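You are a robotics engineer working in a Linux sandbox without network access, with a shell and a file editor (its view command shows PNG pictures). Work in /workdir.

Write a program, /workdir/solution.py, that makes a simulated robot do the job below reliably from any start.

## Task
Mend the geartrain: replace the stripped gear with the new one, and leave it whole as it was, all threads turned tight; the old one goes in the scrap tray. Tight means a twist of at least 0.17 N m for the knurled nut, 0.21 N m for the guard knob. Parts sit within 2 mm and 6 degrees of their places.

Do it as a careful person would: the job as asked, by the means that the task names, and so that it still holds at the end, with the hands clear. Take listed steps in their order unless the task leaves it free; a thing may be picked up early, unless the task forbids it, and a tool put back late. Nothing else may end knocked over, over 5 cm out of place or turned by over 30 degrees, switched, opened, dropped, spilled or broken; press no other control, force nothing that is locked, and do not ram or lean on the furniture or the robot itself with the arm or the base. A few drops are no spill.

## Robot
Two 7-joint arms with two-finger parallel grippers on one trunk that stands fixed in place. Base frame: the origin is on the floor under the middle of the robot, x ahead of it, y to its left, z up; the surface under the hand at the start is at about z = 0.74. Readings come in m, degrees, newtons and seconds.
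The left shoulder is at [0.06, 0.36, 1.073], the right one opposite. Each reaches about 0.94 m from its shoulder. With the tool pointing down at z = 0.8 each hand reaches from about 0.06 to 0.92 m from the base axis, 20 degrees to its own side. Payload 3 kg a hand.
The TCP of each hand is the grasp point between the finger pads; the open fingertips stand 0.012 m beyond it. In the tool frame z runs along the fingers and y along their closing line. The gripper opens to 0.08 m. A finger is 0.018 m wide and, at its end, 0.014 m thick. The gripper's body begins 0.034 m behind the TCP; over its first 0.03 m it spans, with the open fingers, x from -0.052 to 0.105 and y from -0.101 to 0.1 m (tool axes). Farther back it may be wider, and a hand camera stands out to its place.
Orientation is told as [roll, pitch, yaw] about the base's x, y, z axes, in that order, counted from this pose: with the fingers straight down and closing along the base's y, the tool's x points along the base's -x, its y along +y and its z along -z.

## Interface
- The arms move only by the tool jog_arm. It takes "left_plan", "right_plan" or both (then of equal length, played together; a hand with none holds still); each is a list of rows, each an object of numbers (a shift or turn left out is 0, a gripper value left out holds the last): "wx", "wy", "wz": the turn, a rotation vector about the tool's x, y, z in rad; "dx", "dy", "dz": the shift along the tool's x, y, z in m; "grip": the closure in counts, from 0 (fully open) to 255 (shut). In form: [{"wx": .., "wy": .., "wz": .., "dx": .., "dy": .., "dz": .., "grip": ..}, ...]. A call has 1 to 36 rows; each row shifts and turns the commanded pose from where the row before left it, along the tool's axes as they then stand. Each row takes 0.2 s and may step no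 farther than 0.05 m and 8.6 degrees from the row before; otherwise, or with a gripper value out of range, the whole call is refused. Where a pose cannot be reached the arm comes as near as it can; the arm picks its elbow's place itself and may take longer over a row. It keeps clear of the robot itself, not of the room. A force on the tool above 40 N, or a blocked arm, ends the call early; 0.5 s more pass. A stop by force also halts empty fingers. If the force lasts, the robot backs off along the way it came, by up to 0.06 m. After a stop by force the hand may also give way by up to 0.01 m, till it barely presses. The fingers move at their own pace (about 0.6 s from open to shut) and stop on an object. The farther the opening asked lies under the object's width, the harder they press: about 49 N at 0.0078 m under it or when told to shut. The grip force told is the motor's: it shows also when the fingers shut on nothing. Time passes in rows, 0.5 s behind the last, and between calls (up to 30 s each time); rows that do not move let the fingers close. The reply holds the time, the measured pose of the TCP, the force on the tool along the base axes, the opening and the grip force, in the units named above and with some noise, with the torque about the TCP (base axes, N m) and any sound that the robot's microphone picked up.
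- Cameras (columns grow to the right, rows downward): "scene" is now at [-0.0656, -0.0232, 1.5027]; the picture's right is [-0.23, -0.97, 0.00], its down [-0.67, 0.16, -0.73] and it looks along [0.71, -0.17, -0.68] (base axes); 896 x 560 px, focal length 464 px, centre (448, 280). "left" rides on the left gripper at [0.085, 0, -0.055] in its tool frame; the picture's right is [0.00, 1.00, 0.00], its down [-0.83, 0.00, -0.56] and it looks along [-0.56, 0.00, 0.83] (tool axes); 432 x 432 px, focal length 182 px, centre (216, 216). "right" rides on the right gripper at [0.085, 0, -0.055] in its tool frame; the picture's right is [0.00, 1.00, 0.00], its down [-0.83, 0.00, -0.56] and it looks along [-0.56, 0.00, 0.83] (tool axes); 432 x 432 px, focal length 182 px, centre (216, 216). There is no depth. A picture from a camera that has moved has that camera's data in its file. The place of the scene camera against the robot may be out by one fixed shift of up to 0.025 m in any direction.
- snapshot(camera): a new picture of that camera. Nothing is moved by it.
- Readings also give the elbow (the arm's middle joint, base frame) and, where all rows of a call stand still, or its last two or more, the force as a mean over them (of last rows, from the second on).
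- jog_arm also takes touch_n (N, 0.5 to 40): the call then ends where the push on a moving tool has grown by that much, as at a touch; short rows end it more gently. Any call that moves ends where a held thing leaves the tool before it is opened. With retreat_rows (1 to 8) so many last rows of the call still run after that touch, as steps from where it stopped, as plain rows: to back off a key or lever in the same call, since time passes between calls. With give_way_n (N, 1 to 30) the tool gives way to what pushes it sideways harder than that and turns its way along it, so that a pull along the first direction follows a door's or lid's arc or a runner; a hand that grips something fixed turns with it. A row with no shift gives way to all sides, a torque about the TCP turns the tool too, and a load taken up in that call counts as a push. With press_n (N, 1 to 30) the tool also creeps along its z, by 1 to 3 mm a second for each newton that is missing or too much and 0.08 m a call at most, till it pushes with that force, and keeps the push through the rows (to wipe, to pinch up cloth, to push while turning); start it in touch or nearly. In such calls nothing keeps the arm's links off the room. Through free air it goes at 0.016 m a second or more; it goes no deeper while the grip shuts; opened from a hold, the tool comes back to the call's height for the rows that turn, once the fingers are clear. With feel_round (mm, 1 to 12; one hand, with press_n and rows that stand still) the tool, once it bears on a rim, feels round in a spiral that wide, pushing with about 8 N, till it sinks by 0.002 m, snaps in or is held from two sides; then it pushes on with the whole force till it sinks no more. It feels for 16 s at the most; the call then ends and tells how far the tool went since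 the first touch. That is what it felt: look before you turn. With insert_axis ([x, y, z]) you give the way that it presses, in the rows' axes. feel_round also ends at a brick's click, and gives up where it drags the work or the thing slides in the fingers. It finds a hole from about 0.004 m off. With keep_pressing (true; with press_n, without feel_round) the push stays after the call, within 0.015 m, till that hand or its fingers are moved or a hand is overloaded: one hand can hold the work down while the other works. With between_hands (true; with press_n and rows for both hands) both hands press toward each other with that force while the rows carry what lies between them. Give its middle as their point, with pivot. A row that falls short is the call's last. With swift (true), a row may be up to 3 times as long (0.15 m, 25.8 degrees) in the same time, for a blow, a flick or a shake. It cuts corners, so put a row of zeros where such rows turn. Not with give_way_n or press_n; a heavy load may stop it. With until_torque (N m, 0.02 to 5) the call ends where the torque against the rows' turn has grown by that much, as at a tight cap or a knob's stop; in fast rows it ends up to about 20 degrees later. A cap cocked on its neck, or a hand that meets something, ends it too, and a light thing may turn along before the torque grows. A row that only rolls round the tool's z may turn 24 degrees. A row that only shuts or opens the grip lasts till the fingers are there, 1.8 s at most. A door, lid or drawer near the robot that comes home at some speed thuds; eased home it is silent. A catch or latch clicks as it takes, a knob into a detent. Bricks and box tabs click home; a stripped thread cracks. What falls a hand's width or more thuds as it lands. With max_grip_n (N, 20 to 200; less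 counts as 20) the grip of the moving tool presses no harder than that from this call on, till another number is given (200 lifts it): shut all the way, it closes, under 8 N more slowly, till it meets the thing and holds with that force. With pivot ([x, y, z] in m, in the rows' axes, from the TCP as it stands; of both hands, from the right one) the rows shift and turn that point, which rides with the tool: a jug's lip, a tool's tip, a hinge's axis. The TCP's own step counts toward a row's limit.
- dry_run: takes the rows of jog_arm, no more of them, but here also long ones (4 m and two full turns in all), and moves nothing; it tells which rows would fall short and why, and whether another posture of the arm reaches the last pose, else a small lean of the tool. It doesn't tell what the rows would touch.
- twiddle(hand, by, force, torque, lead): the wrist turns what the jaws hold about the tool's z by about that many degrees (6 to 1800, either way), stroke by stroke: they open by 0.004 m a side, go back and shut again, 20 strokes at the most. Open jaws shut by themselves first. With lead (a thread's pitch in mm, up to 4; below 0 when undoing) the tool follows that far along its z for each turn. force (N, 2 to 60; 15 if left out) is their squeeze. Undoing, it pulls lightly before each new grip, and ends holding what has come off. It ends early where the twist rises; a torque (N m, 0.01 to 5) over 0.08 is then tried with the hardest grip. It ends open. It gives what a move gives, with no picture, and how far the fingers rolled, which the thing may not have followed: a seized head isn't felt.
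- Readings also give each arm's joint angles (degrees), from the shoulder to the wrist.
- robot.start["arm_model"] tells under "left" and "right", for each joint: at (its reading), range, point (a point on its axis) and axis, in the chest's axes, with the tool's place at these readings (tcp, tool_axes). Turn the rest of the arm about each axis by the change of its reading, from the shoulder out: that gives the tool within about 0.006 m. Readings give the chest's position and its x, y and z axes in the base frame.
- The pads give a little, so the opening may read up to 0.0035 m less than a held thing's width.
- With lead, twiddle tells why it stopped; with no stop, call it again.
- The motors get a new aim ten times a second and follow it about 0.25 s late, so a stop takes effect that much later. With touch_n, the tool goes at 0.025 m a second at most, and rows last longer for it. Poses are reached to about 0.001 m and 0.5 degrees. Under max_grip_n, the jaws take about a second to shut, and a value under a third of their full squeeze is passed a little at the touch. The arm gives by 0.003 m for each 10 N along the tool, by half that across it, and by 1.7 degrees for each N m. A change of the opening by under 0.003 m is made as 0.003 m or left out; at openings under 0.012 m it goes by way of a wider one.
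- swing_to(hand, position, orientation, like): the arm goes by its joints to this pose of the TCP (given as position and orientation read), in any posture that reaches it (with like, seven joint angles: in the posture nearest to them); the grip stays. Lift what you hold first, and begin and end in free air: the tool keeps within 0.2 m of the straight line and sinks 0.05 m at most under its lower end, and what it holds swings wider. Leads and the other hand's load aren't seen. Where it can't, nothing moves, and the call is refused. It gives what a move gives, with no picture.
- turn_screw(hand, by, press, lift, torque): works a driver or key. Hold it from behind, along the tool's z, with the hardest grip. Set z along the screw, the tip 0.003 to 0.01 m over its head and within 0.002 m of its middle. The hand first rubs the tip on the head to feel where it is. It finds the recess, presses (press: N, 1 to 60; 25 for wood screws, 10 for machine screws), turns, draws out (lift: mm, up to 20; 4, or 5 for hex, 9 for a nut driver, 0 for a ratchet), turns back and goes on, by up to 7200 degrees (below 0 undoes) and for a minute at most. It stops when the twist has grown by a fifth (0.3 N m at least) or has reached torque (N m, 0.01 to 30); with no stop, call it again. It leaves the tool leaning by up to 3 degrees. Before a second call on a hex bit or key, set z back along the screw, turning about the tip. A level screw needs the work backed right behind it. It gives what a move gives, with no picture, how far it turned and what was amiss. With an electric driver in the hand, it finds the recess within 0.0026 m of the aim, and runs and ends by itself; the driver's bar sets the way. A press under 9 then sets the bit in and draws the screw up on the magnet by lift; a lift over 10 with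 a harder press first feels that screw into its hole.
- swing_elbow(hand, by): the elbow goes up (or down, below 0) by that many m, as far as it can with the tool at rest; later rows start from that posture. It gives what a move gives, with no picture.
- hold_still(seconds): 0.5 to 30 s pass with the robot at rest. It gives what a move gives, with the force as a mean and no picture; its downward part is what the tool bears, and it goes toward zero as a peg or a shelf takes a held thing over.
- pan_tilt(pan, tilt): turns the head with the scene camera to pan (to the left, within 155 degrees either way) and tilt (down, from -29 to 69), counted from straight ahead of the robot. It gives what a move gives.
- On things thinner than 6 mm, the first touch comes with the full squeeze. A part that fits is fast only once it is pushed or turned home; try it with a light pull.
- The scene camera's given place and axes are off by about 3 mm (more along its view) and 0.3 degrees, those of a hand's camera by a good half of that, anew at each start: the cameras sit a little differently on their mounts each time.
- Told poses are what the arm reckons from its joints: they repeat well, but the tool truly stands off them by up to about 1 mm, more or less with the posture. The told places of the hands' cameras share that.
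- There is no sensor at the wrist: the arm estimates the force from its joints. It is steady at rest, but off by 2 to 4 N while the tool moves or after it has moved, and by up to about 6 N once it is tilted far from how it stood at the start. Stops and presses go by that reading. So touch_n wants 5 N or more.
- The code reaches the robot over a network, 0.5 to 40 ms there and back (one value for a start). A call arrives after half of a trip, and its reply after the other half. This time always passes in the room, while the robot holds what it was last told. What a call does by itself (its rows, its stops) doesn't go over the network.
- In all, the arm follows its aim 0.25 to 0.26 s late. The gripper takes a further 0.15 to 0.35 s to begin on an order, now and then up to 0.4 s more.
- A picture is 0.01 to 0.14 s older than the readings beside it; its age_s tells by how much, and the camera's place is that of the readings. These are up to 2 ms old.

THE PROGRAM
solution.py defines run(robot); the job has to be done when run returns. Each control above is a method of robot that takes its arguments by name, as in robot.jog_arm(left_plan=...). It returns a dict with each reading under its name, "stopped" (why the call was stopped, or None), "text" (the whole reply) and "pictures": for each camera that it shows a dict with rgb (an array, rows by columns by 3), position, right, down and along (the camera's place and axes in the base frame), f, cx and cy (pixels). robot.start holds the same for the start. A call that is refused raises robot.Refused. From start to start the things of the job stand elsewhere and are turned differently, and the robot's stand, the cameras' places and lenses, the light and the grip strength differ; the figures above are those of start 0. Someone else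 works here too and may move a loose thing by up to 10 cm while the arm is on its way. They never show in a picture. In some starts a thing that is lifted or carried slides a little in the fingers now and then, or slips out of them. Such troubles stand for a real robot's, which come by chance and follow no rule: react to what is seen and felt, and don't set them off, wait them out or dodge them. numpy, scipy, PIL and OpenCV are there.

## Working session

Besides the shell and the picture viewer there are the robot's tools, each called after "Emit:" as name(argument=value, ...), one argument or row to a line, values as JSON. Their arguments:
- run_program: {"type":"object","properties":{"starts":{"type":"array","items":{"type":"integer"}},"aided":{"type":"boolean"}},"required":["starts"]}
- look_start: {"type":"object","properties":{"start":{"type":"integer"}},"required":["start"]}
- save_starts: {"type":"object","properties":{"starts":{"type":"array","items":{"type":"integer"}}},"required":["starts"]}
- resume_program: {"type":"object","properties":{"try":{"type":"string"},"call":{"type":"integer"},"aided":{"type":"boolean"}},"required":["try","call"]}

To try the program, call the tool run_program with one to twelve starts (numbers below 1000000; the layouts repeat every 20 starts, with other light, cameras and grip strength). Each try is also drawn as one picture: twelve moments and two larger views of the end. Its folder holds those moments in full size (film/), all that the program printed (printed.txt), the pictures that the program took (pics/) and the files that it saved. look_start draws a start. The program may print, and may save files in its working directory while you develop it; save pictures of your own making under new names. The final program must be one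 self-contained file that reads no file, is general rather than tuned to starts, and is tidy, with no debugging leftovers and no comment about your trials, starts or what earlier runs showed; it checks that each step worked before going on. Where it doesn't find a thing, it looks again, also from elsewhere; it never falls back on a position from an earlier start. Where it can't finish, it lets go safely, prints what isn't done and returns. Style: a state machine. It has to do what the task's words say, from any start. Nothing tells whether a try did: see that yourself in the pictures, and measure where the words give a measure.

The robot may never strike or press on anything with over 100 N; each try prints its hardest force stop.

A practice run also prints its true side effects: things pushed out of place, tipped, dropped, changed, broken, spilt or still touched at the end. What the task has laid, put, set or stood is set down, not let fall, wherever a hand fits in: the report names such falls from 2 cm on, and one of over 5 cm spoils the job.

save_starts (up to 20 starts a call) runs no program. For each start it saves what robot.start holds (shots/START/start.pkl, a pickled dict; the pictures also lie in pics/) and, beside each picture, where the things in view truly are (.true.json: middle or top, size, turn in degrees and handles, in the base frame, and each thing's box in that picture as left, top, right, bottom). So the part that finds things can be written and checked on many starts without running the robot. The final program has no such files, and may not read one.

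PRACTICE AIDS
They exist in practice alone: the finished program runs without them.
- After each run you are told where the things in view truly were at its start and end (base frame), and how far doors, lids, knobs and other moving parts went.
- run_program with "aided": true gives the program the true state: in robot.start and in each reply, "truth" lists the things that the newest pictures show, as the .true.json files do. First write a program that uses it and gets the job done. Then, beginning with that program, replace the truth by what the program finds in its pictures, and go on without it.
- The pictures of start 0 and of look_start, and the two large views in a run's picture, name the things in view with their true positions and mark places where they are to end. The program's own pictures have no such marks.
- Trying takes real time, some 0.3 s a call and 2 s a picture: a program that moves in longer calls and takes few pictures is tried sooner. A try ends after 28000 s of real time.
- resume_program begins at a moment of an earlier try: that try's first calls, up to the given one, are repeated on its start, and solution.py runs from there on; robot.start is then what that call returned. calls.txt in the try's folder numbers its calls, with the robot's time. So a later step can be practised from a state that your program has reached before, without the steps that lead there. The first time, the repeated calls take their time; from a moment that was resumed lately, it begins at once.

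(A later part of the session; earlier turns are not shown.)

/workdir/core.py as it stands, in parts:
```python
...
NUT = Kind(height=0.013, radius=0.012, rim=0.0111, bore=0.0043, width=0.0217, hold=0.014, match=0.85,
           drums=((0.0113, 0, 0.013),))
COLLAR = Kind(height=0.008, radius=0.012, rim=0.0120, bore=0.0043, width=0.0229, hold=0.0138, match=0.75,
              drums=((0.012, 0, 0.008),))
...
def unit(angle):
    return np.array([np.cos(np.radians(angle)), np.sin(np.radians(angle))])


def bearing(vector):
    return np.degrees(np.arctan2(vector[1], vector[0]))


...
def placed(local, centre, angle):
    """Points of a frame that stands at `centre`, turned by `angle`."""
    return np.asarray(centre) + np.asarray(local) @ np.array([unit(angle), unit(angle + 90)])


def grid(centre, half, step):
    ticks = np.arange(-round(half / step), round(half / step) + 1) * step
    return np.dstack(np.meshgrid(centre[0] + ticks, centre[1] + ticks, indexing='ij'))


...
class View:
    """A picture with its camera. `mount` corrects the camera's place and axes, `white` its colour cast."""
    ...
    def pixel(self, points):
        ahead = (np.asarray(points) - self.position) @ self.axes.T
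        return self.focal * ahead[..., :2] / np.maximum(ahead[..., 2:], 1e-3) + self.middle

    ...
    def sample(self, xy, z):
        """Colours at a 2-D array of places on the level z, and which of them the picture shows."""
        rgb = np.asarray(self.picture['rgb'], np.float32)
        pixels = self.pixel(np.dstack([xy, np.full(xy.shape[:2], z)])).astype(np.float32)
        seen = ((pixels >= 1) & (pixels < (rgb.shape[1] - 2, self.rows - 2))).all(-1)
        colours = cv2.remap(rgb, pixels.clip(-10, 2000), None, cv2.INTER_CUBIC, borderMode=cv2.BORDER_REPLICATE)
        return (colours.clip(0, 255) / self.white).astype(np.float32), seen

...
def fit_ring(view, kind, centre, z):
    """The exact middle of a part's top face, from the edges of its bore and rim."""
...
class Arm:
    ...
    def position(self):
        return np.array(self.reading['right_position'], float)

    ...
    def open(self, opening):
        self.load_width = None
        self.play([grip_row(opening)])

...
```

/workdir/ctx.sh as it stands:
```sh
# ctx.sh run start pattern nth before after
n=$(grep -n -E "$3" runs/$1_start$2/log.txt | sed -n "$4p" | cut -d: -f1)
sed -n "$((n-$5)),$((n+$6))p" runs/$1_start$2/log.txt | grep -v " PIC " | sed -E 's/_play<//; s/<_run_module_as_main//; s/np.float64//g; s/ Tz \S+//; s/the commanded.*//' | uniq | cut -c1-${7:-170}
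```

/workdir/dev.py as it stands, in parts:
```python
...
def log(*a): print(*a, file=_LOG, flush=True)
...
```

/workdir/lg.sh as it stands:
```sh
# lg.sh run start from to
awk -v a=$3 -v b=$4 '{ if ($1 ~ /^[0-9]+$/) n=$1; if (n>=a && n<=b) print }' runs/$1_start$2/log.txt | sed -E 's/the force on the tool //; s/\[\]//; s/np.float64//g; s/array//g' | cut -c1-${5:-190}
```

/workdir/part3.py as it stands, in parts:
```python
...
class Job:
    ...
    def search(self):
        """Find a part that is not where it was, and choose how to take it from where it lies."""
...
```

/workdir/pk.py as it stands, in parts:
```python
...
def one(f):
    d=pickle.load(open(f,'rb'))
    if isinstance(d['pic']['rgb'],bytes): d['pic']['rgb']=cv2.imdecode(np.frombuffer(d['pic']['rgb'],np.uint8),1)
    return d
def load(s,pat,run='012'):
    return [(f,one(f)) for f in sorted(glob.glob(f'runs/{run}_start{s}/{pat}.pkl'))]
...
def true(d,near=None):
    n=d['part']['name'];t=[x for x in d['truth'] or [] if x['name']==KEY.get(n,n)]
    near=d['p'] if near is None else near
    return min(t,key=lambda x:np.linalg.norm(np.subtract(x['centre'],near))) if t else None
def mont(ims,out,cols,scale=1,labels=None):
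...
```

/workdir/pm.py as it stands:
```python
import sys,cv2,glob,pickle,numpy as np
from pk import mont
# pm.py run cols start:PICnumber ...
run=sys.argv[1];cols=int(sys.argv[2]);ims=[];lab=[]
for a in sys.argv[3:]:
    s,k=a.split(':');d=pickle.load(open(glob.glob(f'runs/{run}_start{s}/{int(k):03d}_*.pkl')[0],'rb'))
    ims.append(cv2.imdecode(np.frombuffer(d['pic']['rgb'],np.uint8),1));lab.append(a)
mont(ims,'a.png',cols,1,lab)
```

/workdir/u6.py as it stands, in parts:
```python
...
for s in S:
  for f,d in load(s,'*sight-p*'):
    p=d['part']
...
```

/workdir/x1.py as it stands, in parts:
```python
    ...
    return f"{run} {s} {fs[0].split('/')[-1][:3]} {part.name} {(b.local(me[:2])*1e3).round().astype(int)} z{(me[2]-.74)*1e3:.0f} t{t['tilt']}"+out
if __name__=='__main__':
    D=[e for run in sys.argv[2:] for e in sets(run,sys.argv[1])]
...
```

```bash
cd /workdir && for s in 200 217 212 216; do echo "=== $s"; awk '/== STATE scrap/{f=1} /== STATE (pick|fetch) new gear/{f=0} f' runs/020_start$s/log.txt | grep -E "after|== STATE|>> (likely|examine|find_part|plan_)|DROP|note_tray" | uniq | cut -c1-170; done
```

```text
=== 200
== STATE scrap stripped gear
DROP stripped gear local [7.0, 29.0] z 97
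   > after State.RECOVER
== STATE recover stripped gear
== STATE search stripped gear
   > note_tray False
   >> likely_places [[0.616, -0.207], [0.664, -0.367], [0.664, -0.23], [0.806, -0.181], [0.658, -0.046], [0.789, -0.105], [0.828, -0.259], [0.723, -0.039], [0.823, -0.31]
   >> examine ['c [0.6375, -0.2162, 0.7835] axis [-0.71, 0.44, 0.55] tilt 57 score 0.87', 'c [0.6375, -0.2164, 0.7829] axis [-0.71, 0.44, 0.55] tilt 57 score 0.87'] cpu 7
   >> find_part c [0.6375, -0.2162, 0.7835] axis [-0.71, 0.44, 0.55] tilt 57 score 0.87 cpu 7.8
== STATE seize stripped gear
   >> plan_grip p [0.627, -0.2099, 0.7918] o [0.0, 55.0, 150.0] w 0.0256 cpu 1.5
== STATE stand stripped gear
   >> plan_release p [0.5741, -0.4196, 0.766] o [0.0, 0.0, -0.0] cpu 0.1
== STATE search stripped gear
   > note_tray False
   >> likely_places [[0.575, -0.42], [0.631, -0.356], [0.687, -0.367], [0.5, -0.389], [0.5, -0.479], [0.637, -0.512], [0.821, -0.404], [0.501, -0.311], [0.664, -0.32], [0
   >> examine ['c [0.5768, -0.42, 0.7511] axis [-0.07, -0.06, 1.0] tilt 6 score 0.87', 'c [0.5746, -0.4208, 0.7508] axis [-0.11, -0.0, -0.99] tilt 174 score 0.48'] cpu 3.
   >> find_part c [0.5768, -0.42, 0.7511] axis [-0.07, -0.06, 1.0] tilt 6 score 0.87 cpu 3.7
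== STATE pick stripped gear
== STATE scrap stripped gear
   > note_tray True
DROP over tray [0.6619 0.0296 0.8592]
   > after State.RECOVER
== STATE recover stripped gear
== STATE search stripped gear
   > note_tray True
   >> likely_places [[0.664, -0.046], [0.617, -0.109], [0.67, 0.03], [0.792, 0.095], [0.801, -0.044], [0.769, -0.12], [0.812, 0.139], [0.523, -0.02], [0.5, -0.069], [0.66
   >> examine ['c [0.6552, -0.0358, 0.7577] axis [-0.0, -0.93, -0.37] tilt 112 score 0.77', 'c [0.6552, -0.0356, 0.7569] axis [-0.01, -0.93, -0.36] tilt 111 score 0.68'] 
   >> examine [] cpu 6.0
   >> examine ['c [0.6634, 0.03, 0.7548] axis [-0.05, -0.0, 1.0] tilt 3 score 0.87', 'c [0.659, 0.0846, 0.7548] axis [-0.0, -0.71, -0.7] tilt 134 score 0.79'] cpu 8.2
   >> find_part c [0.6634, 0.03, 0.7548] axis [-0.05, -0.0, 1.0] tilt 3 score 0.87 cpu 20.7
== STATE next None
=== 217
== STATE scrap stripped gear
DROP stripped gear local [7.0, 29.0] z 95
   > after State.RECOVER
== STATE recover stripped gear
== STATE search stripped gear
   > note_tray False
   >> likely_places [[0.648, -0.121], [0.657, -0.163], [0.659, -0.079], [0.715, -0.13], [0.888, -0.138], [0.715, -0.04], [0.715, -0.22], [0.895, -0.204], [0.864, 0.027], 
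   >> examine ['c [0.6514, -0.1199, 0.7597] axis [-0.3, 0.02, 0.95] tilt 18 score 0.87', 'c [0.6516, -0.1191, 0.7599] axis [-0.34, -0.07, 0.94] tilt 20 score 0.83'] cpu 6
   >> find_part c [0.6514, -0.1199, 0.7597] axis [-0.3, 0.02, 0.95] tilt 18 score 0.87 cpu 7.1
== STATE seize stripped gear
   >> plan_grip p [0.6525, -0.12, 0.7579] o [-0.0, -10.0, -0.0] w 0.0521 cpu 1.3
== STATE stand stripped gear
   >> plan_release p [0.5746, -0.4492, 0.7532] o [0.0, 5.0, 105.0] cpu 0.1
== STATE search stripped gear
   > note_tray False
   >> likely_places [[0.574, -0.449], [0.549, -0.263], [0.55, -0.369], [0.549, -0.29]] cpu 0.3
   >> examine ['c [0.5742, -0.4498, 0.7507] axis [0.01, -0.0, 1.0] tilt 1 score 0.92', 'c [0.5712, -0.4472, 0.7635] axis [-0.25, -0.76, -0.6] tilt 127 score 0.36'] cpu 3.
   >> find_part c [0.5742, -0.4498, 0.7507] axis [0.01, -0.0, 1.0] tilt 1 score 0.92 cpu 4.0
== STATE pick stripped gear
== STATE scrap stripped gear
   > note_tray True
DROP over tray [0.7155 0.1274 0.8594]
   > after State.RECOVER
== STATE recover stripped gear
== STATE search stripped gear
   > note_tray True
   >> likely_places [[0.729, 0.057], [0.72, 0.13], [0.848, 0.125], [0.854, 0.059], [0.575, 0.08], [0.55, 0.03], [0.715, -0.04]] cpu 0.3
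   >> examine ['c [0.7754, 0.1099, 0.7601] axis [-0.65, -0.01, -0.76] tilt 140 score 0.70', 'c [0.7122, 0.0607, 0.7687] axis [0.04, -0.94, -0.34] tilt 110 score 0.67'] cp
   >> examine ['c [0.7159, 0.1284, 0.7549] axis [0.04, 0.03, 1.0] tilt 3 score 0.95', 'c [0.6681, 0.1326, 0.7657] axis [-0.9, -0.02, -0.44] tilt 116 score 0.82'] cpu 7.6
   >> find_part c [0.7159, 0.1284, 0.7549] axis [0.04, 0.03, 1.0] tilt 3 score 0.95 cpu 15.3
== STATE next None
=== 212
== STATE scrap stripped gear
   > note_tray True
DROP over tray [0.6674 0.1292 0.8602]
   > after State.RECOVER
== STATE recover stripped gear
== STATE search stripped gear
   > note_tray True
   >> likely_places [[0.674, 0.013], [0.67, 0.13], [0.524, 0.08], [0.499, 0.03], [0.665, -0.04]] cpu 0.3
   >> examine ['c [0.6643, 0.0622, 0.7579] axis [-0.02, -0.9, -0.44] tilt 116 score 1.01', 'c [0.6821, 0.06, 0.7619] axis [0.07, -0.92, -0.39] tilt 113 score 0.93'] cpu 6
   >> find_part c [0.6643, 0.0622, 0.7579] axis [-0.02, -0.9, -0.44] tilt 116 score 1.01 cpu 6.7
== STATE seize stripped gear
   >> plan_grip p [0.6624, 0.071, 0.7606] o [0.0, -0.0, 120.0] w 0.0507 cpu 1.3
   > after State.RECOVER
== STATE recover stripped gear
== STATE search stripped gear
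   > note_tray True
   >> likely_places [[0.688, 0.028], [0.75, 0.049], [0.789, 0.099], [0.762, 0.161], [0.71, 0.101], [0.665, -0.04], [0.524, 0.08], [0.499, 0.03], [0.499, -0.048]] cpu 0.3
   >> examine ['c [0.7217, 0.0403, 0.7641] axis [0.46, -0.87, -0.18] tilt 100 score 0.85', 'c [0.6609, 0.0607, 0.7649] axis [-0.85, -0.46, -0.25] tilt 105 score 0.83'] cp
   >> find_part c [0.7217, 0.0403, 0.7641] axis [0.46, -0.87, -0.18] tilt 100 score 0.85 cpu 7.9
== STATE seize stripped gear
   >> plan_grip p [0.7213, 0.0415, 0.7652] o [0.0, -0.0, 30.0] w 0.0287 cpu 0.9
   > after State.RECOVER
== STATE recover stripped gear
== STATE search stripped gear
   > note_tray True
   > note_tray False
   >> likely_places [[0.726, 0.027], [0.777, 0.056], [0.776, 0.132], [0.797, 0.094], [0.752, 0.176], [0.665, -0.04], [0.712, 0.091], [0.524, 0.08], [0.499, 0.03], [0.5, -
   >> examine ['c [0.6702, 0.0542, 0.7559] axis [-0.89, -0.36, -0.29] tilt 107 score 0.79', 'c [0.6706, 0.053, 0.7589] axis [-0.86, -0.43, -0.28] tilt 106 score 0.78'] cp
   >> examine ['c [0.7404, 0.0865, 0.7543] axis [-0.01, -0.02, 1.0] tilt 1 score 1.06', 'c [0.7402, 0.0863, 0.7547] axis [-0.0, -0.03, 1.0] tilt 1 score 1.06'] cpu 5.1
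   >> find_part c [0.7404, 0.0865, 0.7543] axis [-0.01, -0.02, 1.0] tilt 1 score 1.06 cpu 11.7
== STATE next None
=== 216
== STATE scrap stripped gear
DROP stripped gear local [7.0, 0.0] z 96
   > after State.RECOVER
== STATE recover stripped gear
== STATE search stripped gear
   > note_tray False
   >> likely_places [[0.715, -0.13], [0.866, -0.114], [0.502, -0.179], [0.719, -0.324], [0.715, -0.04], [0.896, -0.142], [0.715, -0.22], [0.533, -0.311], [0.551, -0.13], 
   >> examine ['c [0.7154, -0.122, 0.7707] axis [-0.0, -0.03, 1.0] tilt 2 score 0.79', 'c [0.715, -0.1218, 0.7703] axis [0.02, -0.03, 1.0] tilt 2 score 0.78'] cpu 8.6
   >> find_part c [0.7154, -0.122, 0.7707] axis [-0.0, -0.03, 1.0] tilt 2 score 0.79 cpu 8.9
== STATE fetch stripped gear
== STATE pick stripped gear
== STATE scrap stripped gear
   > note_tray True
DROP over tray [0.7155 0.1259 0.8597]
   > after State.RECOVER
== STATE recover stripped gear
== STATE search stripped gear
   > note_tray True
   > note_tray False
   >> likely_places [[0.721, 0.01], [0.72, 0.127], [0.663, -0.047], [0.569, 0.08], [0.551, 0.03], [0.715, -0.04]] cpu 0.3
   >> examine ['c [0.7285, 0.0613, 0.7643] axis [0.03, -0.93, -0.37] tilt 111 score 0.92', 'c [0.7041, 0.0609, 0.7638] axis [0.04, -0.93, -0.37] tilt 112 score 0.91'] cpu
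   >> find_part c [0.7285, 0.0613, 0.7643] axis [0.03, -0.93, -0.37] tilt 111 score 0.92 cpu 7.8
== STATE seize stripped gear
   >> plan_grip p [0.7299, 0.0702, 0.7678] o [0.0, -20.0, 65.0] w 0.0513 cpu 1.0
   > after State.RECOVER
== STATE recover stripped gear
== STATE search stripped gear
   > note_tray True
   > note_tray False
   > note_tray True
   >> likely_places [[0.658, 0.034], [0.726, 0.027], [0.611, 0.056], [0.676, 0.094], [0.836, -0.068], [0.663, -0.143], [0.715, -0.04], [0.569, 0.08], [0.551, 0.03], [0.55
   >> examine ['c [0.6605, 0.08, 0.7551] axis [-0.0, 0.02, 1.0] tilt 1 score 0.97', 'c [0.6497, 0.048, 0.7687] axis [-0.37, -0.74, -0.56] tilt 124 score 0.80'] cpu 8.0
   >> find_part c [0.6605, 0.08, 0.7551] axis [-0.0, 0.02, 1.0] tilt 1 score 0.97 cpu 8.3
== STATE next None
```

```bash
cd /workdir && grep -E "PIC|>> examine" runs/020_start212/log.txt | grep -B4 "c \[0.6643, 0.0622\|c \[0.7404, 0.0865" | cut -c1-60; sh ctx.sh 020 216 "slid|after" 7 8 14 190; sh ctx.sh 020 214 "STATE tighten nut" 1 32 6 190
```

```text
399 PIC 67 look_over-look_round-examine t 673.4
402 PIC 68 look_over-look_round-examine t 677.3
405 PIC 69 look_over-look_round-examine t 681.2
408 PIC 70 look_over-look_round-examine t 685.2
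   >> examine ['c [0.6643, 0.0622, 0.7579] axis [-0.02, -0.9
--
469 PIC 85 look_over-look_round-examine t 800.9
472 PIC 86 look_over-look_round-examine t 804.8
475 PIC 87 look_over-look_round-examine t 808.8
478 PIC 88 look_over-look_round-examine t 812.7
   >> examine ['c [0.7404, 0.0865, 0.7543] axis [-0.01, -0.0
     TRUE gear guard [0.552, -0.129, 0.754] -90.0 0
   > seen_in_hand [0.0, 0.0002]
628 shift<lift_off t 1090.2 p [0.5513, -0.13, 0.7659] o [-0.1, -0.1, 90.2] F [0.3, -0.9, -3.1] w 0.0137 g 45.3   
== STATE fit guard
629 travel<fit t 1092.7 p [0.6701, -0.1303, 0.8606] o [0.0, -0.1, 90.2] F [-0.3, -1.3, -0.3] w 0.0137 g 44.6   
DROP guard local [-0.0, 45.0] z 121
630 travel<fit t 1094.3 p [0.67, -0.1306, 0.8603] o [0.0, 0.0, 89.8] F [-0.3, -2.0, 0.6] w 0.0208 g 0.1   
631 travel<fit t 1095.4 p [0.67, -0.1306, 0.8603] o [0.0, 0.0, 89.8] F [-0.4, -1.9, 0.7] w 0.0 g 34.5   
   > after State.RECOVER
== STATE recover guard
632 open<recover t 1096.5 p [0.67, -0.1306, 0.8603] o [0.0, 0.0, 89.8] F [-0.3, -1.9, 0.6] w 0.012 g 0.1   
633 shift<recover t 1098.5 p [0.6704, -0.1302, 0.8859] o [0.0, 0.0, 89.8] F [0.4, -1.0, -0.8] w 0.012 g 0.1   
== STATE search guard
634 open<search t 1100.0 p [0.6705, -0.1303, 0.8861] o [0.0, 0.0, 89.8] F [0.3, -0.8, -0.7] w 0.0796 g 0.0   
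635 travel<look_over t 1103.0 p [0.6891, -0.1371, 0.9508] o [0.1, -0.1, 159.6] F [-0.7, -0.9, 0.3] w 0.0796 g 0.0   
     TRUE gear guard [0.632, -0.13, 0.754] -93.0 0
638 travel<look_over t 1108.0 p [0.6575, -0.1459, 0.9503] o [0.0, -0.3, 50.7] F [0.2, -0.6, 0.8] w 0.0796 g 0.0   
     TRUE gear guard [0.632, -0.13, 0.754] -93.0 0
641 travel<look_over t 1113.0 p [0.6601, -0.1133, 0.951] o [-0.3, 0.1, -57.7] F [0.2, -0.9, 1.5] w 0.0796 g 0.0   
     TRUE gear guard [0.632, -0.13, 0.754] -93.0 0
== STATE pick nut
1195 open<pick t 2011.2 p [0.5416, 0.0154, 0.8152] o [0.1, 0.1, 177.7] F [0.1, -0.7, 0.3] w 0.044 g 0.1   
   >> pick_yaw [10.0, 0.012] cpu 0.0
1196 travel<pick t 2016.8 p [0.5223, 0.0148, 0.8037] o [0.2, -0.2, 9.7] F [0.6, 0.0, -0.1] w 0.044 g 0.1   
     TRUE knurled nut [0.522, 0.015, 0.746] 180.0 180
   > spot_part (0.7725464105606079, array([0.52212294, 0.015005  ]))
   >> pick_yaw [10.0, 0.012] cpu 0.0
1199 move<pick t 2019.4 p [0.523, 0.0157, 0.7818] o [0.2, -0.2, 9.8] F [0.3, -0.3, -0.1] w 0.044 g 0.0 {'touch_n': 12}  
     TRUE knurled nut [0.522, 0.015, 0.746] 180.0 180
   > spot_part (0.7974629998207092, array([0.52234299, 0.0152104 ]))
   >> pick_yaw [10.0, 0.012] cpu 0.0
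1202 move<pick t 2022.2 p [0.5227, 0.0151, 0.7541] o [-0.2, 0.0, 9.8] F [0.6, -0.7, 0.5] w 0.044 g 0.0 {'touch_n': 12}  
1203 shut<pick t 2023.8 p [0.5227, 0.0151, 0.754] o [-0.2, 0.0, 9.8] F [0.8, -0.7, 0.4] w 0.0218 g 51.1   
     TRUE knurled nut [0.522, 0.015, 0.747] 179.0 180
   > ring_near [0.5223, 0.015]
   > seen_in_hand [-0.0004, 0.0]
1206 shift<lift_off t 2025.8 p [0.5228, 0.015, 0.7599] o [-0.2, 0.0, 9.8] F [1.2, -1.1, -0.6] w 0.0218 g 51.1   
== STATE fit nut
1207 travel<fit t 2032.1 p [0.6658, -0.2215, 0.8241] o [0.2, 0.3, 152.8] F [-0.3, -1.5, -0.3] w 0.0218 g 51.0   
1208 move<fit t 2032.8 p [0.6647, -0.2216, 0.822] o [0.2, 0.3, 152.8] F [0.1, -1.1, 0.2] w 0.0218 g 51.0   
     TRUE knurled nut [0.665, -0.222, 0.815] -38.0 180
   > ring_near [0.6657, -0.2219]
   > seen_in_hand [-0.001, 0.0]
1211 shift<feel_down t 2037.0 p [0.6649, -0.2214, 0.8062] o [-0.2, -0.4, 153.3] F [-0.8, -1.2, -0.3] w 0.0218 g 50.7 {'touch_n': 7}  
1212 start_thread<fit t 2040.2 p [0.6656, -0.2222, 0.8044] o [0.0, 0.0, -67.4] F [0.4, -1.6, 5.6] w 0.0218 g 50.9 {'press_n': 6}  
1213 comes_along<start_thread t 2041.4 p [0.6653, -0.2219, 0.8052] o [0.0, 0.0, -67.1] F [0.8, -0.6, -0.7] w 0.0218 g 50.6   
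1214 shift<comes_along t 2042.3 p [0.6652, -0.2219, 0.8043] o [0.0, 0.0, -67.1] F [-0.6, -2.3, 6.2] w 0.0218 g 50.6   
1215 open<start_thread t 2043.8 p [0.6651, -0.2219, 0.8043] o [-0.1, 0.0, -67.1] F [0.7, -0.6, -0.2] w 0.0326 g 0.0   
== STATE tighten nut
1216 open<tighten t 2044.5 p [0.6651, -0.2219, 0.8043] o [-0.1, 0.0, -67.1] F [0.7, -0.5, -0.2] w 0.0326 g 0.0   
1217 roll_to<tighten t 2047.1 p [0.6654, -0.2211, 0.8012] o [0.1, -0.1, 153.3] F [0.5, -0.3, -0.2] w 0.0326 g 0.1   
1218 shift<centre_on t 2048.2 p [0.6651, -0.2226, 0.8094] o [0.1, -0.1, 153.0] F [0.1, 0.1, -0.9] w 0.0326 g 0.0   
1219 tighten t 2051.1 p [0.6645, -0.2216, 0.8097] o [0.0, -0.1, -67.1] F [0.1, -2.3, 3.9] w 0.0215 g 50.9   
1220 open<tighten t 2052.2 p [0.6648, -0.2214, 0.8086] o [-0.1, 0.0, -67.1] F [0.7, -1.5, 0.6] w 0.0326 g 0.0   
1221 roll_to<tighten t 2054.8 p [0.6648, -0.2224, 0.809] o [-0.2, -0.1, 153.4] F [-0.5, -0.9, -0.2] w 0.0326 g 0.1   
```

```bash
cd /workdir && grep -h -E "TRUE (knurled nut|thrust collar).* 1[6-8][0-9]$" -B1 runs/0{17,18,19,20}_start*/log.txt | grep -c PIC; for f in runs/0{17,18,19,20}_start*/log.txt; do grep -B1 -E "TRUE (knurled nut|thrust collar).* 1[6-8][0-9]$" $f | grep -v '^--' | paste - - | awk -v f=$f '{print f, $3, $4, $8,$9, $NF}' | grep -E "sight|seen_in" | cut -c1-120; done; sh lg.sh 020 214 1219 1262 150 | grep -v PIC | awk 'NR%3==1' | head -20
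```

```text
105
runs/019_start215/log.txt 86 sight-pick-_run_module_as_main thrust collar 180
runs/019_start215/log.txt 87 sight-pick-_run_module_as_main thrust collar 180
runs/019_start215/log.txt 88 seen_in_hand-lift_off-pick thrust collar 180
runs/019_start215/log.txt 135 seen_in_hand-lift_off-pick thrust collar 180
runs/019_start215/log.txt 150 sight-pick-_run_module_as_main thrust collar 180
runs/019_start215/log.txt 151 sight-pick-_run_module_as_main thrust collar 180
runs/019_start215/log.txt 152 seen_in_hand-lift_off-pick thrust collar 180
runs/019_start215/log.txt 153 seen_in_hand-check_hold-fit thrust collar 180
runs/019_start219/log.txt 284 sight-pick-_run_module_as_main thrust collar 180
runs/019_start219/log.txt 285 sight-pick-_run_module_as_main thrust collar 180
runs/019_start219/log.txt 286 seen_in_hand-lift_off-pick thrust collar 180
runs/019_start219/log.txt 287 seen_in_hand-check_hold-fit thrust collar 180
runs/020_start200/log.txt 118 sight-pick-_run_module_as_main knurled nut 180
runs/020_start200/log.txt 119 sight-pick-_run_module_as_main knurled nut 180
runs/020_start200/log.txt 120 seen_in_hand-lift_off-pick knurled nut 180
runs/020_start200/log.txt 121 sight-park-_run_module_as_main knurled nut 180
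runs/020_start200/log.txt 202 sight-pick-_run_module_as_main knurled nut 180
runs/020_start200/log.txt 203 sight-pick-_run_module_as_main knurled nut 180
runs/020_start200/log.txt 204 seen_in_hand-lift_off-pick knurled nut 180
runs/020_start214/log.txt 138 sight-pick-_run_module_as_main thrust collar 180
runs/020_start214/log.txt 139 sight-pick-_run_module_as_main thrust collar 180
runs/020_start214/log.txt 140 seen_in_hand-lift_off-pick thrust collar 180
runs/020_start214/log.txt 141 sight-park-_run_module_as_main thrust collar 180
runs/020_start214/log.txt 184 sight-pick-_run_module_as_main thrust collar 180
runs/020_start214/log.txt 185 sight-pick-_run_module_as_main thrust collar 180
runs/020_start214/log.txt 186 seen_in_hand-lift_off-pick thrust collar 180
runs/020_start214/log.txt 235 seen_in_hand-lift_off-pick thrust collar 180
runs/020_start214/log.txt 236 seen_in_hand-check_hold-fit thrust collar 180
runs/020_start214/log.txt 286 sight-pick-_run_module_as_main knurled nut 180
runs/020_start214/log.txt 287 sight-pick-_run_module_as_main knurled nut 180
runs/020_start214/log.txt 288 seen_in_hand-lift_off-pick knurled nut 180
runs/020_start214/log.txt 289 seen_in_hand-check_hold-fit knurled nut 180
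runs/020_start214/log.txt 290 seen_in_hand-lift_off-unscrew knurled nut 180
runs/020_start214/log.txt 291 seen_in_hand-check_hold-fit knurled nut 180
runs/020_start214/log.txt 292 seen_in_hand-lift_off-unscrew knurled nut 180
runs/020_start214/log.txt 293 seen_in_hand-check_hold-fit knurled nut 180
runs/020_start214/log.txt 294 seen_in_hand-lift_off-unscrew knurled nut 180
runs/020_start214/log.txt 295 seen_in_hand-check_hold-fit knurled nut 180
runs/020_start214/log.txt 296 seen_in_hand-lift_off-unscrew knurled nut 180
runs/020_start214/log.txt 297 seen_in_hand-check_hold-fit knurled nut 180
runs/020_start214/log.txt 298 seen_in_hand-lift_off-unscrew knurled nut 180
runs/020_start214/log.txt 299 seen_in_hand-check_hold-fit knurled nut 180
runs/020_start214/log.txt 300 seen_in_hand-lift_off-unscrew knurled nut 180
runs/020_start214/log.txt 301 seen_in_hand-check_hold-fit knurled nut 180
runs/020_start214/log.txt 302 seen_in_hand-lift_off-unscrew knurled nut 180
runs/020_start214/log.txt 303 seen_in_hand-check_hold-fit knurled nut 180
runs/020_start214/log.txt 304 seen_in_hand-lift_off-unscrew knurled nut 180
runs/020_start214/log.txt 305 seen_in_hand-check_hold-fit knurled nut 180
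runs/020_start217/log.txt 68 sight-pick-_run_module_as_main thrust collar 180
runs/020_start217/log.txt 69 sight-pick-_run_module_as_main thrust collar 180
runs/020_start217/log.txt 70 seen_in_hand-lift_off-pick thrust collar 180
runs/020_start217/log.txt 71 sight-park-_run_module_as_main thrust collar 180
runs/020_start217/log.txt 108 sight-pick-_run_module_as_main thrust collar 180
runs/020_start217/log.txt 109 sight-pick-_run_module_as_main thrust collar 180
runs/020_start217/log.txt 110 seen_in_hand-lift_off-pick thrust collar 180
runs/020_start217/log.txt 111 seen_in_hand-check_hold-fit thrust collar 180
1219 _play<tighten<_run_module_as_main t 2051.1 p [0.6645, -0.2216, 0.8097] o [0.0, -0.1, -67.1] F [0.1, -2.3, 3.9] Tz -0.13 w 0.0215 g 50.9   
1222 _play<tighten<_run_module_as_main t 2057.9 p [0.6647, -0.222, 0.8079] o [0.0, -0.2, -67.1] F [0.3, -0.8, -0.5] Tz 0.12 w 0.0218 g 50.3   
1225 _play<shift<centre_on t 2062.0 p [0.6655, -0.2219, 0.8085] o [-0.3, 0.0, 152.9] F [-0.3, 0.0, -0.9] Tz -0.02 w 0.0329 g 0.0   
1228 _play<roll_to<tighten t 2068.8 p [0.6655, -0.2223, 0.8076] o [0.1, 0.0, 152.6] F [0.4, -0.9, -0.5] Tz -0.02 w 0.0329 g 0.0   
1231 _play<roll_to<tighten t 2075.5 p [0.6646, -0.2223, 0.8065] o [0.1, 0.0, 153.2] F [0.4, -0.8, -0.1] Tz -0.1 w 0.0326 g 0.1   
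1234 _play<open<tighten t 2080.5 p [0.6656, -0.2217, 0.8063] o [0.1, 0.0, -67.4] F [-0.5, -1.0, 0.3] Tz 0.04 w 0.0326 g 0.2   
1237 _play<open<tighten t 2087.2 p [0.6656, -0.2219, 0.805] o [-0.1, 0.1, -67.3] F [-0.2, -1.5, 1.3] Tz 0.0 w 0.0326 g 0.2   
1240 _play<shut<tighten t 2091.7 p [0.6646, -0.222, 0.806] o [0.0, -0.1, 152.6] F [0.6, -0.5, -0.4] Tz 0.02 w 0.0215 g 51.0   
1243 _play<roll_to<tighten t 2097.5 p [0.6649, -0.2216, 0.8052] o [-0.1, 0.1, 153.2] F [1.0, -0.2, 0.2] Tz -0.06 w 0.0326 g 0.0   
1246 _play<open<tighten t 2102.0 p [0.6643, -0.2214, 0.8038] o [0.2, -0.1, -37.4] F [-0.2, 0.0, 1.0] Tz -0.1 w 0.0326 g 0.0   
1249 _play<tighten<_run_module_as_main t 2107.8 p [0.665, -0.2216, 0.8042] o [0.1, 0.0, -37.7] F [-0.5, -0.8, 2.4] Tz -0.13 w 0.0218 g 50.9 {'until_to
1252 _play<shift<centre_on t 2111.9 p [0.6655, -0.2216, 0.804] o [0.0, -0.1, 152.5] F [-0.6, -1.1, 0.2] Tz -0.1 w 0.0329 g 0.0   
1255 _play<open<tighten t 2116.5 p [0.6648, -0.222, 0.8029] o [0.0, 0.0, -37.6] F [-0.2, -1.4, 0.5] Tz -0.13 w 0.0329 g 0.0   
1258 _play<shut<tighten t 2120.7 p [0.6647, -0.2218, 0.8038] o [-0.2, 0.0, 152.6] F [0.0, -1.0, -0.2] Tz -0.07 w 0.0215 g 51.2   
1261 _play<roll_to<tighten t 2126.4 p [0.6649, -0.2214, 0.8029] o [0.2, 0.1, 152.8] F [1.0, -1.1, -0.1] Tz -0.12 w 0.0326 g 0.0   
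```

```bash
cd /workdir && grep -B1 -E "TRUE (knurled nut|thrust collar).* 0$" runs/020_start214/log.txt | grep -v '^--' | paste - - | awk '{print $3, $4, $8,$9, $NF}' | grep -E "sight|seen_in" | cut -c1-70 | tr '\n' ';'; cat > y1.py <<'EOF'
import sys
from pk import *
from core import View
ims=[];lab=[]
for a in sys.argv[2:]:
    s,k=a.split(':');d=one(glob.glob(f'runs/{sys.argv[1]}_start{s}/{int(k):03d}_*.pkl')[0]);t=true(d)
    u,v=View(d['pic'],d['mount']).pixel(np.array(t['centre'])).astype(int)
    ims.append(d['pic']['rgb'][max(0,v-36):v+36,u-36:u+36]);lab.append(a+' t%s'%t['tilt'])
mont(ims,'a.png',4,5,lab)
EOF
```

```text
121 seen_in_hand-lift_off-unscrew knurled nut 0;122 sight-park-_run_module_as_main knurled nut 0;123 seen_in_hand-lift_off-pick thrust collar 0;237 sight-pick-_run_module_as_main knurled nut 0;238 sight-pick-_run_module_as_main knurled nut 0;239 seen_in_hand-lift_off-pick knurled nut 0;
```

```bash
cd /workdir && python3 y1.py 020 214:237 214:238 214:239 214:123 214:286 214:287 214:288 214:186
```

```text
(no output)
```

View /workdir/view/a.png

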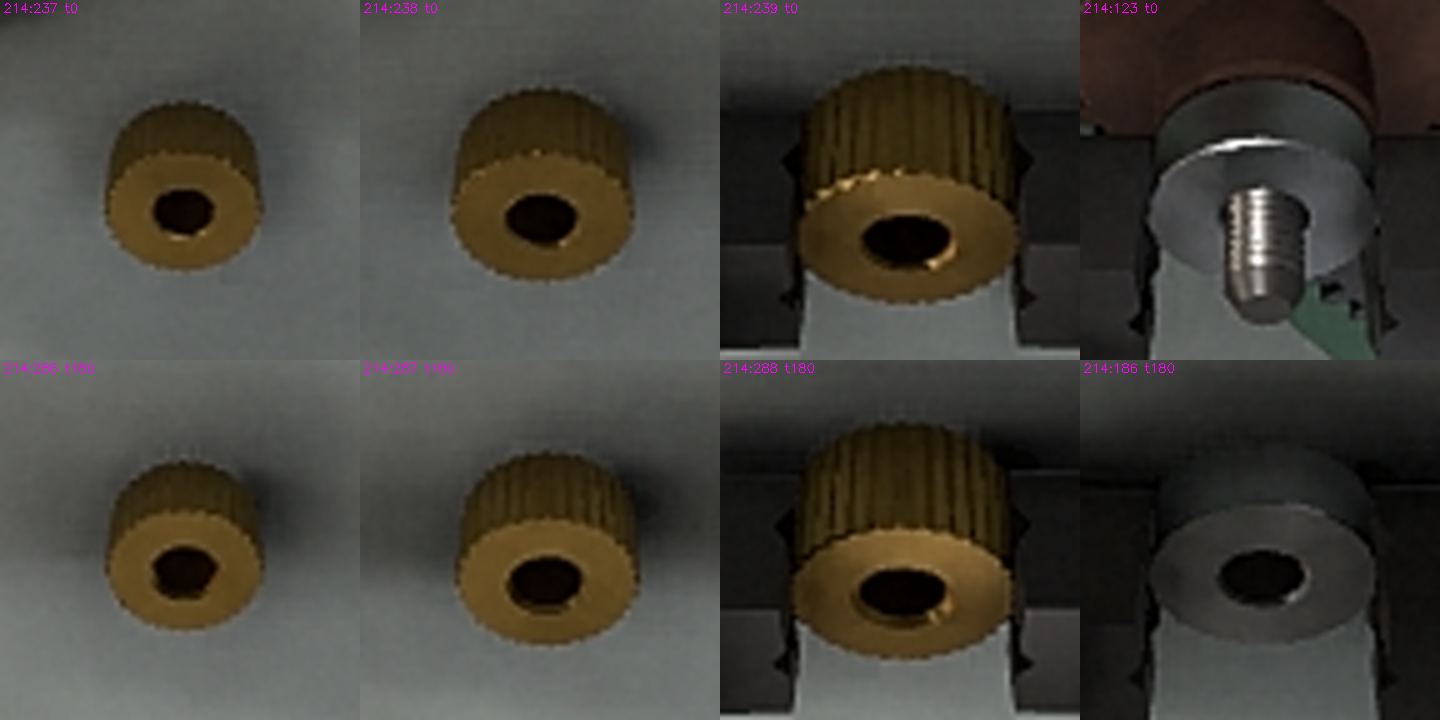

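```bash
cd /workdir && cat > y2.py <<'EOF'
import sys
from pk import *
from core import *
# in-hand pictures of nut / collar lying on the table, rectified
name=sys.argv[1];K={'nut':NUT,'collar':COLLAR}[name];out={0:[],180:[]}
for f in sorted(glob.glob('runs/0[12][0789]_start*/*seen_in_hand-lift_off-pick*.pkl')):
    d=pickle.load(open(f,'rb'))
    if d['part']['name']!=name or not d['truth']: continue
    d=one(f);t=true(d)
    if t['centre'][2]>0.76 or t['tilt'] not in (0,1,179,180): continue
    v=View(d['pic'],d['mount'],d['white'],362);z=d['table']+K.height
    xy=fit_ring(v,K,np.array(t['centre'][:2]),z);yaw=bearing(-d['R'][:,0])
    g=grid((0,0),0.014,0.000175)
    im=v.sample(placed(g,xy,yaw),z)[0];im=im/np.percentile(im,95)*230
    out[0 if t['tilt']<90 else 180].append((im.clip(0,255),f.split('/')[1].replace('_start',':')))
print({k:len(v) for k,v in out.items()})
n=min(10,len(out[180]));ups=[]
for im,l in out[180][:n]:
    same=[u for u in out[0] if u[1][4:]==l[4:] and not any(u is w for w in ups)];ups.append((same or [u for u in out[0] if not any(u is w for w in ups)])[0])
A=ups+out[180][:n]
mont([a for a,_ in A],'a.png',n,1.1,[l for _,l in A])
EOF
python3 y2.py collar; cp view/a.png view/b.png; python3 y2.py nut
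```

```text
{0: 30, 180: 9}
{0: 32, 180: 3}
```

View /workdir/view/b.png

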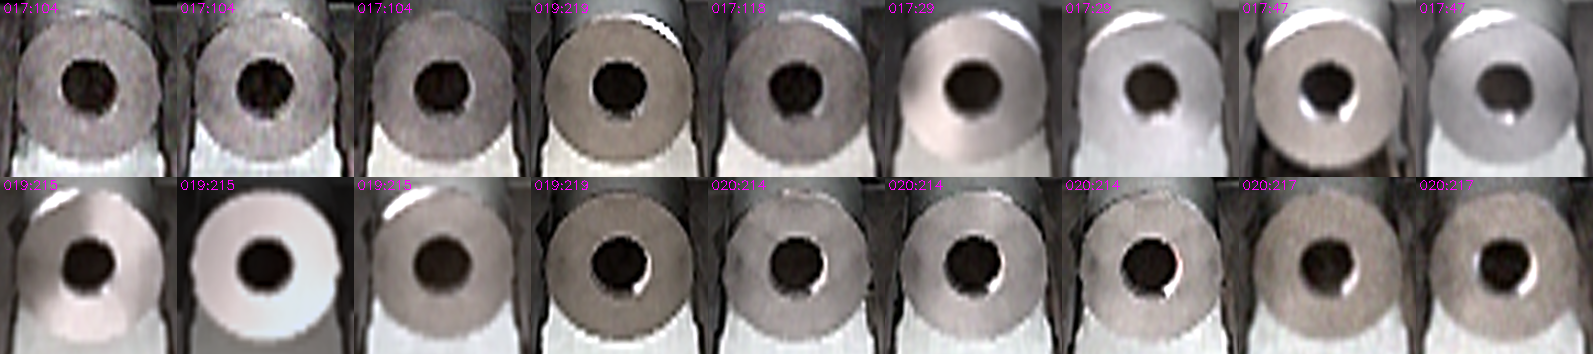

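```bash
cd /workdir && cat > y3.py <<'EOF'
import sys
from pk import *
from core import *
import matplotlib; 
EOF
cat > y3.py <<'EOF'
import sys
from pk import *
from core import *
def data(name,pat='*seen_in_hand-lift_off-pick*'):
    K={'nut':NUT,'collar':COLLAR}[name]
    for f in sorted(glob.glob(f'runs/0[12][0789]_start*/{pat}.pkl')):
        d=pickle.load(open(f,'rb'))
        if d['part']['name']!=name or not d['truth']: continue
        d=one(f);t=true(d)
        if t['centre'][2]>0.76 or t['tilt'] not in (0,1,179,180): continue
        v=View(d['pic'],d['mount'],d['white'],362);z=d['table']+K.height
        yield f.split('/')[1].replace('_start',':'),t['tilt']>90,v,K,fit_ring(v,K,np.array(t['centre'][:2]),z),z
def edges(v,K,xy,z):
    facing=bearing(v.position[:2]-xy);A=np.arange(0,360,15.);R=[]
    for r0 in (K.bore,K.rim):
        off=np.linspace(-.002,.002,81)
        rgb=v.sample(xy+np.multiply.outer(r0+off,unit(facing+A).T),z)[0]
        g=rgb.mean(-1)
        if r0==K.bore:
            half=(g[:10].mean(0)+g[-10:].mean(0))/2;R.append([(r0+off[np.argmax(g[:,k]>half[k])])*1e3 for k in range(len(A))])
        else:
            s=np.linalg.norm(ndimage.gaussian_filter1d(rgb,4,axis=0,order=1),axis=-1);R.append((r0+off[s.argmax(0)])*1e3)
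    return np.array(R)
if __name__=='__main__':
  for name in ('collar','nut'):
    res={0:[],1:[]}
    for l,fl,v,K,xy,z in data(name): res[int(fl)].append(edges(v,K,xy,z))
    np.set_printoptions(linewidth=200,precision=2,suppress=True)
    for k in (0,1):
        r=np.array(res[k]);r=(r[:,:,:13]+r[:,:,[0]+list(range(23,11,-1))])/2
        print(name,k,len(r));print(' bore',r[:,0].mean(0),'\n   sd',r[:,0].std(0),'\n  rim',r[:,1].mean(0),'\n   sd',r[:,1].std(0))
EOF
python3 y3.py
```

```text
collar 0 30
 bore [4.17 4.19 4.3  4.32 4.33 4.33 4.29 4.21 4.17 4.18 4.31 4.39 4.34] 
   sd [0.27 0.27 0.27 0.21 0.2  0.2  0.21 0.24 0.26 0.31 0.27 0.37 0.42] 
  rim [11.73 11.72 11.87 11.78 11.73 11.52 11.59 11.81 12.83 12.05 12.08 12.07 12.01] 
   sd [0.6  0.47 0.42 0.22 0.19 0.14 0.28 0.26 0.37 0.34 0.27 0.28 0.39]
collar 1 9
 bore [4.43 4.43 4.42 4.46 4.38 4.35 4.32 4.25 4.22 4.27 4.41 4.67 4.68] 
   sd [0.2  0.17 0.15 0.13 0.12 0.18 0.2  0.19 0.22 0.21 0.16 0.22 0.25] 
  rim [11.63 11.61 11.79 11.71 11.66 11.61 11.64 11.78 12.71 11.96 12.04 12.09 12.07] 
   sd [0.87 0.33 0.18 0.25 0.16 0.11 0.31 0.24 0.28 0.11 0.12 0.11 0.16]
nut 0 32
 bore [4.2  4.23 4.27 4.33 4.34 4.41 4.36 4.22 4.17 4.1  4.27 4.56 4.59] 
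   sd [0.19 0.19 0.24 0.18 0.17 0.16 0.17 0.19 0.2  0.19 0.31 0.43 0.4 ] 
  rim [10.97 11.02 11.34 11.15 11.18 10.94 11.05 11.41 12.41 11.22 11.21 11.31 11.23] 
   sd [0.56 0.52 0.42 0.4  0.37 0.32 0.31 0.36 0.29 0.22 0.25 0.26 0.31]
nut 1 3
 bore [4.55 4.51 4.68 4.61 4.57 4.41 4.3  4.08 4.1  4.03 4.28 4.39 4.53] 
   sd [0.53 0.42 0.47 0.4  0.32 0.28 0.23 0.11 0.29 0.43 0.37 0.25 0.67] 
  rim [10.92 11.23 11.27 10.8  11.02 10.92 10.97 11.48 12.15 11.33 11.37 11.23 11.37] 
   sd [0.17 0.44 0.77 0.09 0.24 0.26 0.14 0.39 0.73 0.18 0.13 0.18 0.25]
```

```bash
cd /workdir && cat > y4.py <<'EOF'
from y3 import *
np.set_printoptions(linewidth=220,precision=2,suppress=True)
for name in ('collar','nut'):
  for pat in ('*seen_in_hand-lift_off-pick*','*sight-p*'):
    res={0:[],1:[]}
    for l,fl,v,K,xy,z in data(name,pat):
        if v.position[2]-z>0.095: continue
        b,r=edges(v,K,xy,z);m=lambda a,k,w=1:np.median(a[np.arange(k-w,k+w+1)%24])
        res[int(fl)].append([m(b,0,2)+m(b,12)-m(b,6)-m(b,18),m(b,0,2)+m(r,12,2),m(b,0,2)+m(r,12,2)-(m(b,6)+m(b,18))/2,m(b,0,2)+m(b,12)])
    print(name,pat)
    for k in (0,1): r=np.array(res[k]);print('  ',k,len(r),r.mean(0),r.std(0))
EOF
python3 y4.py
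```

```text
collar *seen_in_hand-lift_off-pick*
   0 30 [ 0.   16.25 11.97  8.57] [0.59 0.29 0.26 0.56]
   1 9 [ 0.43 16.5  12.18  9.06] [0.37 0.14 0.21 0.27]
collar *sight-p*
   0 46 [-0.2  16.23 11.85  8.56] [0.46 0.28 0.28 0.44]
   1 9 [ 0.   16.37 11.93  8.87] [0.38 0.16 0.16 0.34]
nut *seen_in_hand-lift_off-pick*
   0 32 [ 0.11 15.49 11.15  8.79] [0.45 0.29 0.25 0.47]
   1 3 [ 0.52 15.92 11.61  9.13] [0.78 0.47 0.32 0.66]
nut *sight-p*
   0 51 [-0.1  15.38 10.98  8.69] [0.35 0.25 0.23 0.41]
   1 4 [-0.17 15.61 11.14  8.78] [0.55 0.56 0.36 0.85]
```

```bash
cd /workdir && sh ctx.sh 020 216 "STATE park right knob" 2 26 22 190; python3 - <<'EOF'
import re,glob,numpy as np
G={'nut':[], 'knob':[]}
for f in glob.glob('/workdir/runs/0[12][0789]_start*/log.txt'):
    L=open(f).read().split('\n');table=None;st=None
    for k,l in enumerate(L):
        if l.startswith('   table'): table=float(l.split()[1])
        if l.startswith('== STATE'): st=l.split()
        if 'start_thread<fit' in l and 'press_n' in l and 'feel_down' in L[k-1]:
            z=eval(re.search(r' p (\[.*?\])',L[k-1])[1])[2];n=st[-1]
            G[n].append(round((z-table-(0.05+0.0075+0.014 if n=='nut' else 0.08+0.0075+0.015))*1e3,1))
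for n in G: print(n,sorted(G[n]))
EOF
```

```text
   >> pick_yaw [10.0, 0.012] cpu 0.0
713 move<pick t 1227.2 p [0.5502, -0.2896, 0.7829] o [0.0, 0.0, 10.3] F [1.1, -2.0, 1.3] w 0.0506 g 0.1 {'touch_n': 12}  
     TRUE guard knob [0.55, -0.289, 0.749] 171.0 0
   > spot_part (0.48303118348121643, array([ 0.5496774 , -0.28985902]))
   >> pick_yaw [10.0, 0.012] cpu 0.0
716 move<pick t 1230.0 p [0.5499, -0.2903, 0.7546] o [0.1, 0.1, 10.3] F [0.2, -0.1, 2.8] w 0.0506 g 0.1 {'touch_n': 12}  
717 shut<pick t 1231.3 p [0.5498, -0.2903, 0.7546] o [0.1, 0.1, 10.3] F [0.3, 0.0, 2.8] w 0.0286 g 44.5   
     TRUE guard knob [0.55, -0.29, 0.75] 171.0 0
   > ring_near [0.5515, -0.29]
   > seen_in_hand [0.0016, 0.0]
720 shift<lift_off t 1233.3 p [0.55, -0.2902, 0.7607] o [0.1, 0.0, 10.3] F [-0.7, -1.6, 0.3] w 0.0286 g 44.8   
== STATE fit right knob
721 travel<fit t 1238.2 p [0.7148, -0.2261, 0.8546] o [0.0, 0.5, 151.0] F [-0.2, -0.2, 0.3] w 0.0286 g 45.2   
DROP right knob local [-96.0, 0.0] z 115
722 travel<fit t 1239.7 p [0.7148, -0.2262, 0.8546] o [-0.1, 0.5, 151.5] F [-0.7, -0.4, 1.4] w 0.0357 g 0.1   
723 travel<fit t 1240.8 p [0.715, -0.2258, 0.8546] o [-0.1, 0.5, 151.5] F [-0.4, 1.1, 1.5] w 0.0279 g 45.0   
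724 move<fit t 1241.6 p [0.7151, -0.2258, 0.8546] o [-0.1, 0.2, 151.5] F [1.9, 0.3, 2.1] w 0.0279 g 45.0   
     TRUE guard knob [0.715, -0.226, 0.837] -47.0 0
   > ring_near None
   > seen_in_hand None
   > after State.RECOVER
== STATE recover right knob
727 shift<recover t 1244.6 p [0.7147, -0.2266, 0.8776] o [0.1, 0.0, 151.5] F [0.2, -1.1, -1.0] w 0.0279 g 44.4   
== STATE park right knob
   > free_spot (array([ 0.5798604 , -0.30007528]), (10.0))
728 travel<park t 1249.6 p [0.5794, -0.3, 0.7905] o [0.1, 0.1, 10.1] F [0.7, -2.1, 1.1] w 0.0279 g 45.2   
729 shift<feel_down t 1251.8 p [0.5793, -0.3002, 0.7675] o [0.1, 0.1, 10.1] F [-0.1, 0.2, 2.1] w 0.0279 g 44.7 {'touch_n': 7} stopped in row 8: changed by as much as was asked; 
730 shift<feel_down t 1252.9 p [0.5793, -0.3003, 0.7675] o [0.1, 0.1, 10.1] F [0.3, -0.5, 2.3] w 0.0279 g 44.6 {'touch_n': 7} stopped in row 2: changed by as much as was asked; 
   > after State.RECOVER
== STATE recover right knob
731 shift<recover t 1254.9 p [0.579, -0.3001, 0.7932] o [-0.1, -0.4, 9.6] F [1.1, -0.5, -2.5] w 0.0279 g 44.3   
== STATE park right knob
   > free_spot (array([ 0.53983367, -0.34004852]), (10.0))
732 travel<park t 1258.5 p [0.5394, -0.3392, 0.7918] o [-0.5, -0.2, 9.7] F [1.1, -1.1, 1.6] w 0.0279 g 45.0   
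733 shift<feel_down t 1260.7 p [0.5393, -0.3389, 0.7676] o [-0.4, -0.2, 9.7] F [-0.9, -1.8, 2.4] w 0.0279 g 44.9 {'touch_n': 7} stopped in row 8: changed by as much as was asked; 
734 shift<feel_down t 1261.9 p [0.5395, -0.3394, 0.7676] o [0.1, 0.1, 9.7] F [0.8, -1.0, 1.7] w 0.0279 g 44.6 {'touch_n': 7} stopped in row 2: changed by as much as was asked; 
   > after State.RECOVER
== STATE recover right knob
735 shift<recover t 1263.8 p [0.5394, -0.3393, 0.7926] o [0.2, 0.2, 9.7] F [-0.2, -0.8, -1.2] w 0.0279 g 44.8   
== STATE park right knob
   > free_spot (array([ 0.57980691, -0.38007526]), (10.0))
736 travel<park t 1267.4 p [0.5804, -0.3802, 0.7913] o [0.1, 0.1, 9.8] F [1.9, -1.9, 1.6] w 0.0279 g 44.4   
737 shift<feel_down t 1269.7 p [0.5806, -0.3791, 0.7678] o [0.1, 0.1, 9.8] F [1.5, -1.8, 1.7] w 0.0279 g 44.7 {'touch_n': 7} stopped in row 8: changed by as much as was asked; 
738 shift<feel_down t 1270.7 p [0.5805, -0.3794, 0.7678] o [0.1, 0.1, 9.8] F [0.3, -1.5, 1.8] w 0.0279 g 45.1 {'touch_n': 7} stopped in row 2: changed by as much as was asked; 
   > after State.RECOVER
== STATE recover right knob
nut [-5.3, -1.6, -1.6, -1.5, -1.4, -1.4, -1.1, -1.1, -1.0, -0.9, -0.9, -0.9, -0.8, -0.4, 0.1, 0.2, 0.3, 0.3, 0.4, 0.4, 0.4, 0.5, 0.6, 0.6, 0.7, 0.8, 0.8, 0.9, 1.0, 1.1, 1.2]
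knob [-0.6, -0.4, -0.4, -0.4, -0.4, -0.3, -0.3, -0.2, -0.1, -0.1, -0.0, 0.0, 0.1, 0.1, 0.1, 0.1, 0.2, 0.3, 0.4, 0.4, 0.4, 0.4, 0.5, 0.5, 0.5, 0.5, 0.6, 0.6, 0.7, 1.0]
```

```bash
cd /workdir && python3 pm.py 020 4 212:67 212:68 212:69 212:70 212:85 212:86 212:87 212:88
```

```text
(no output)
```

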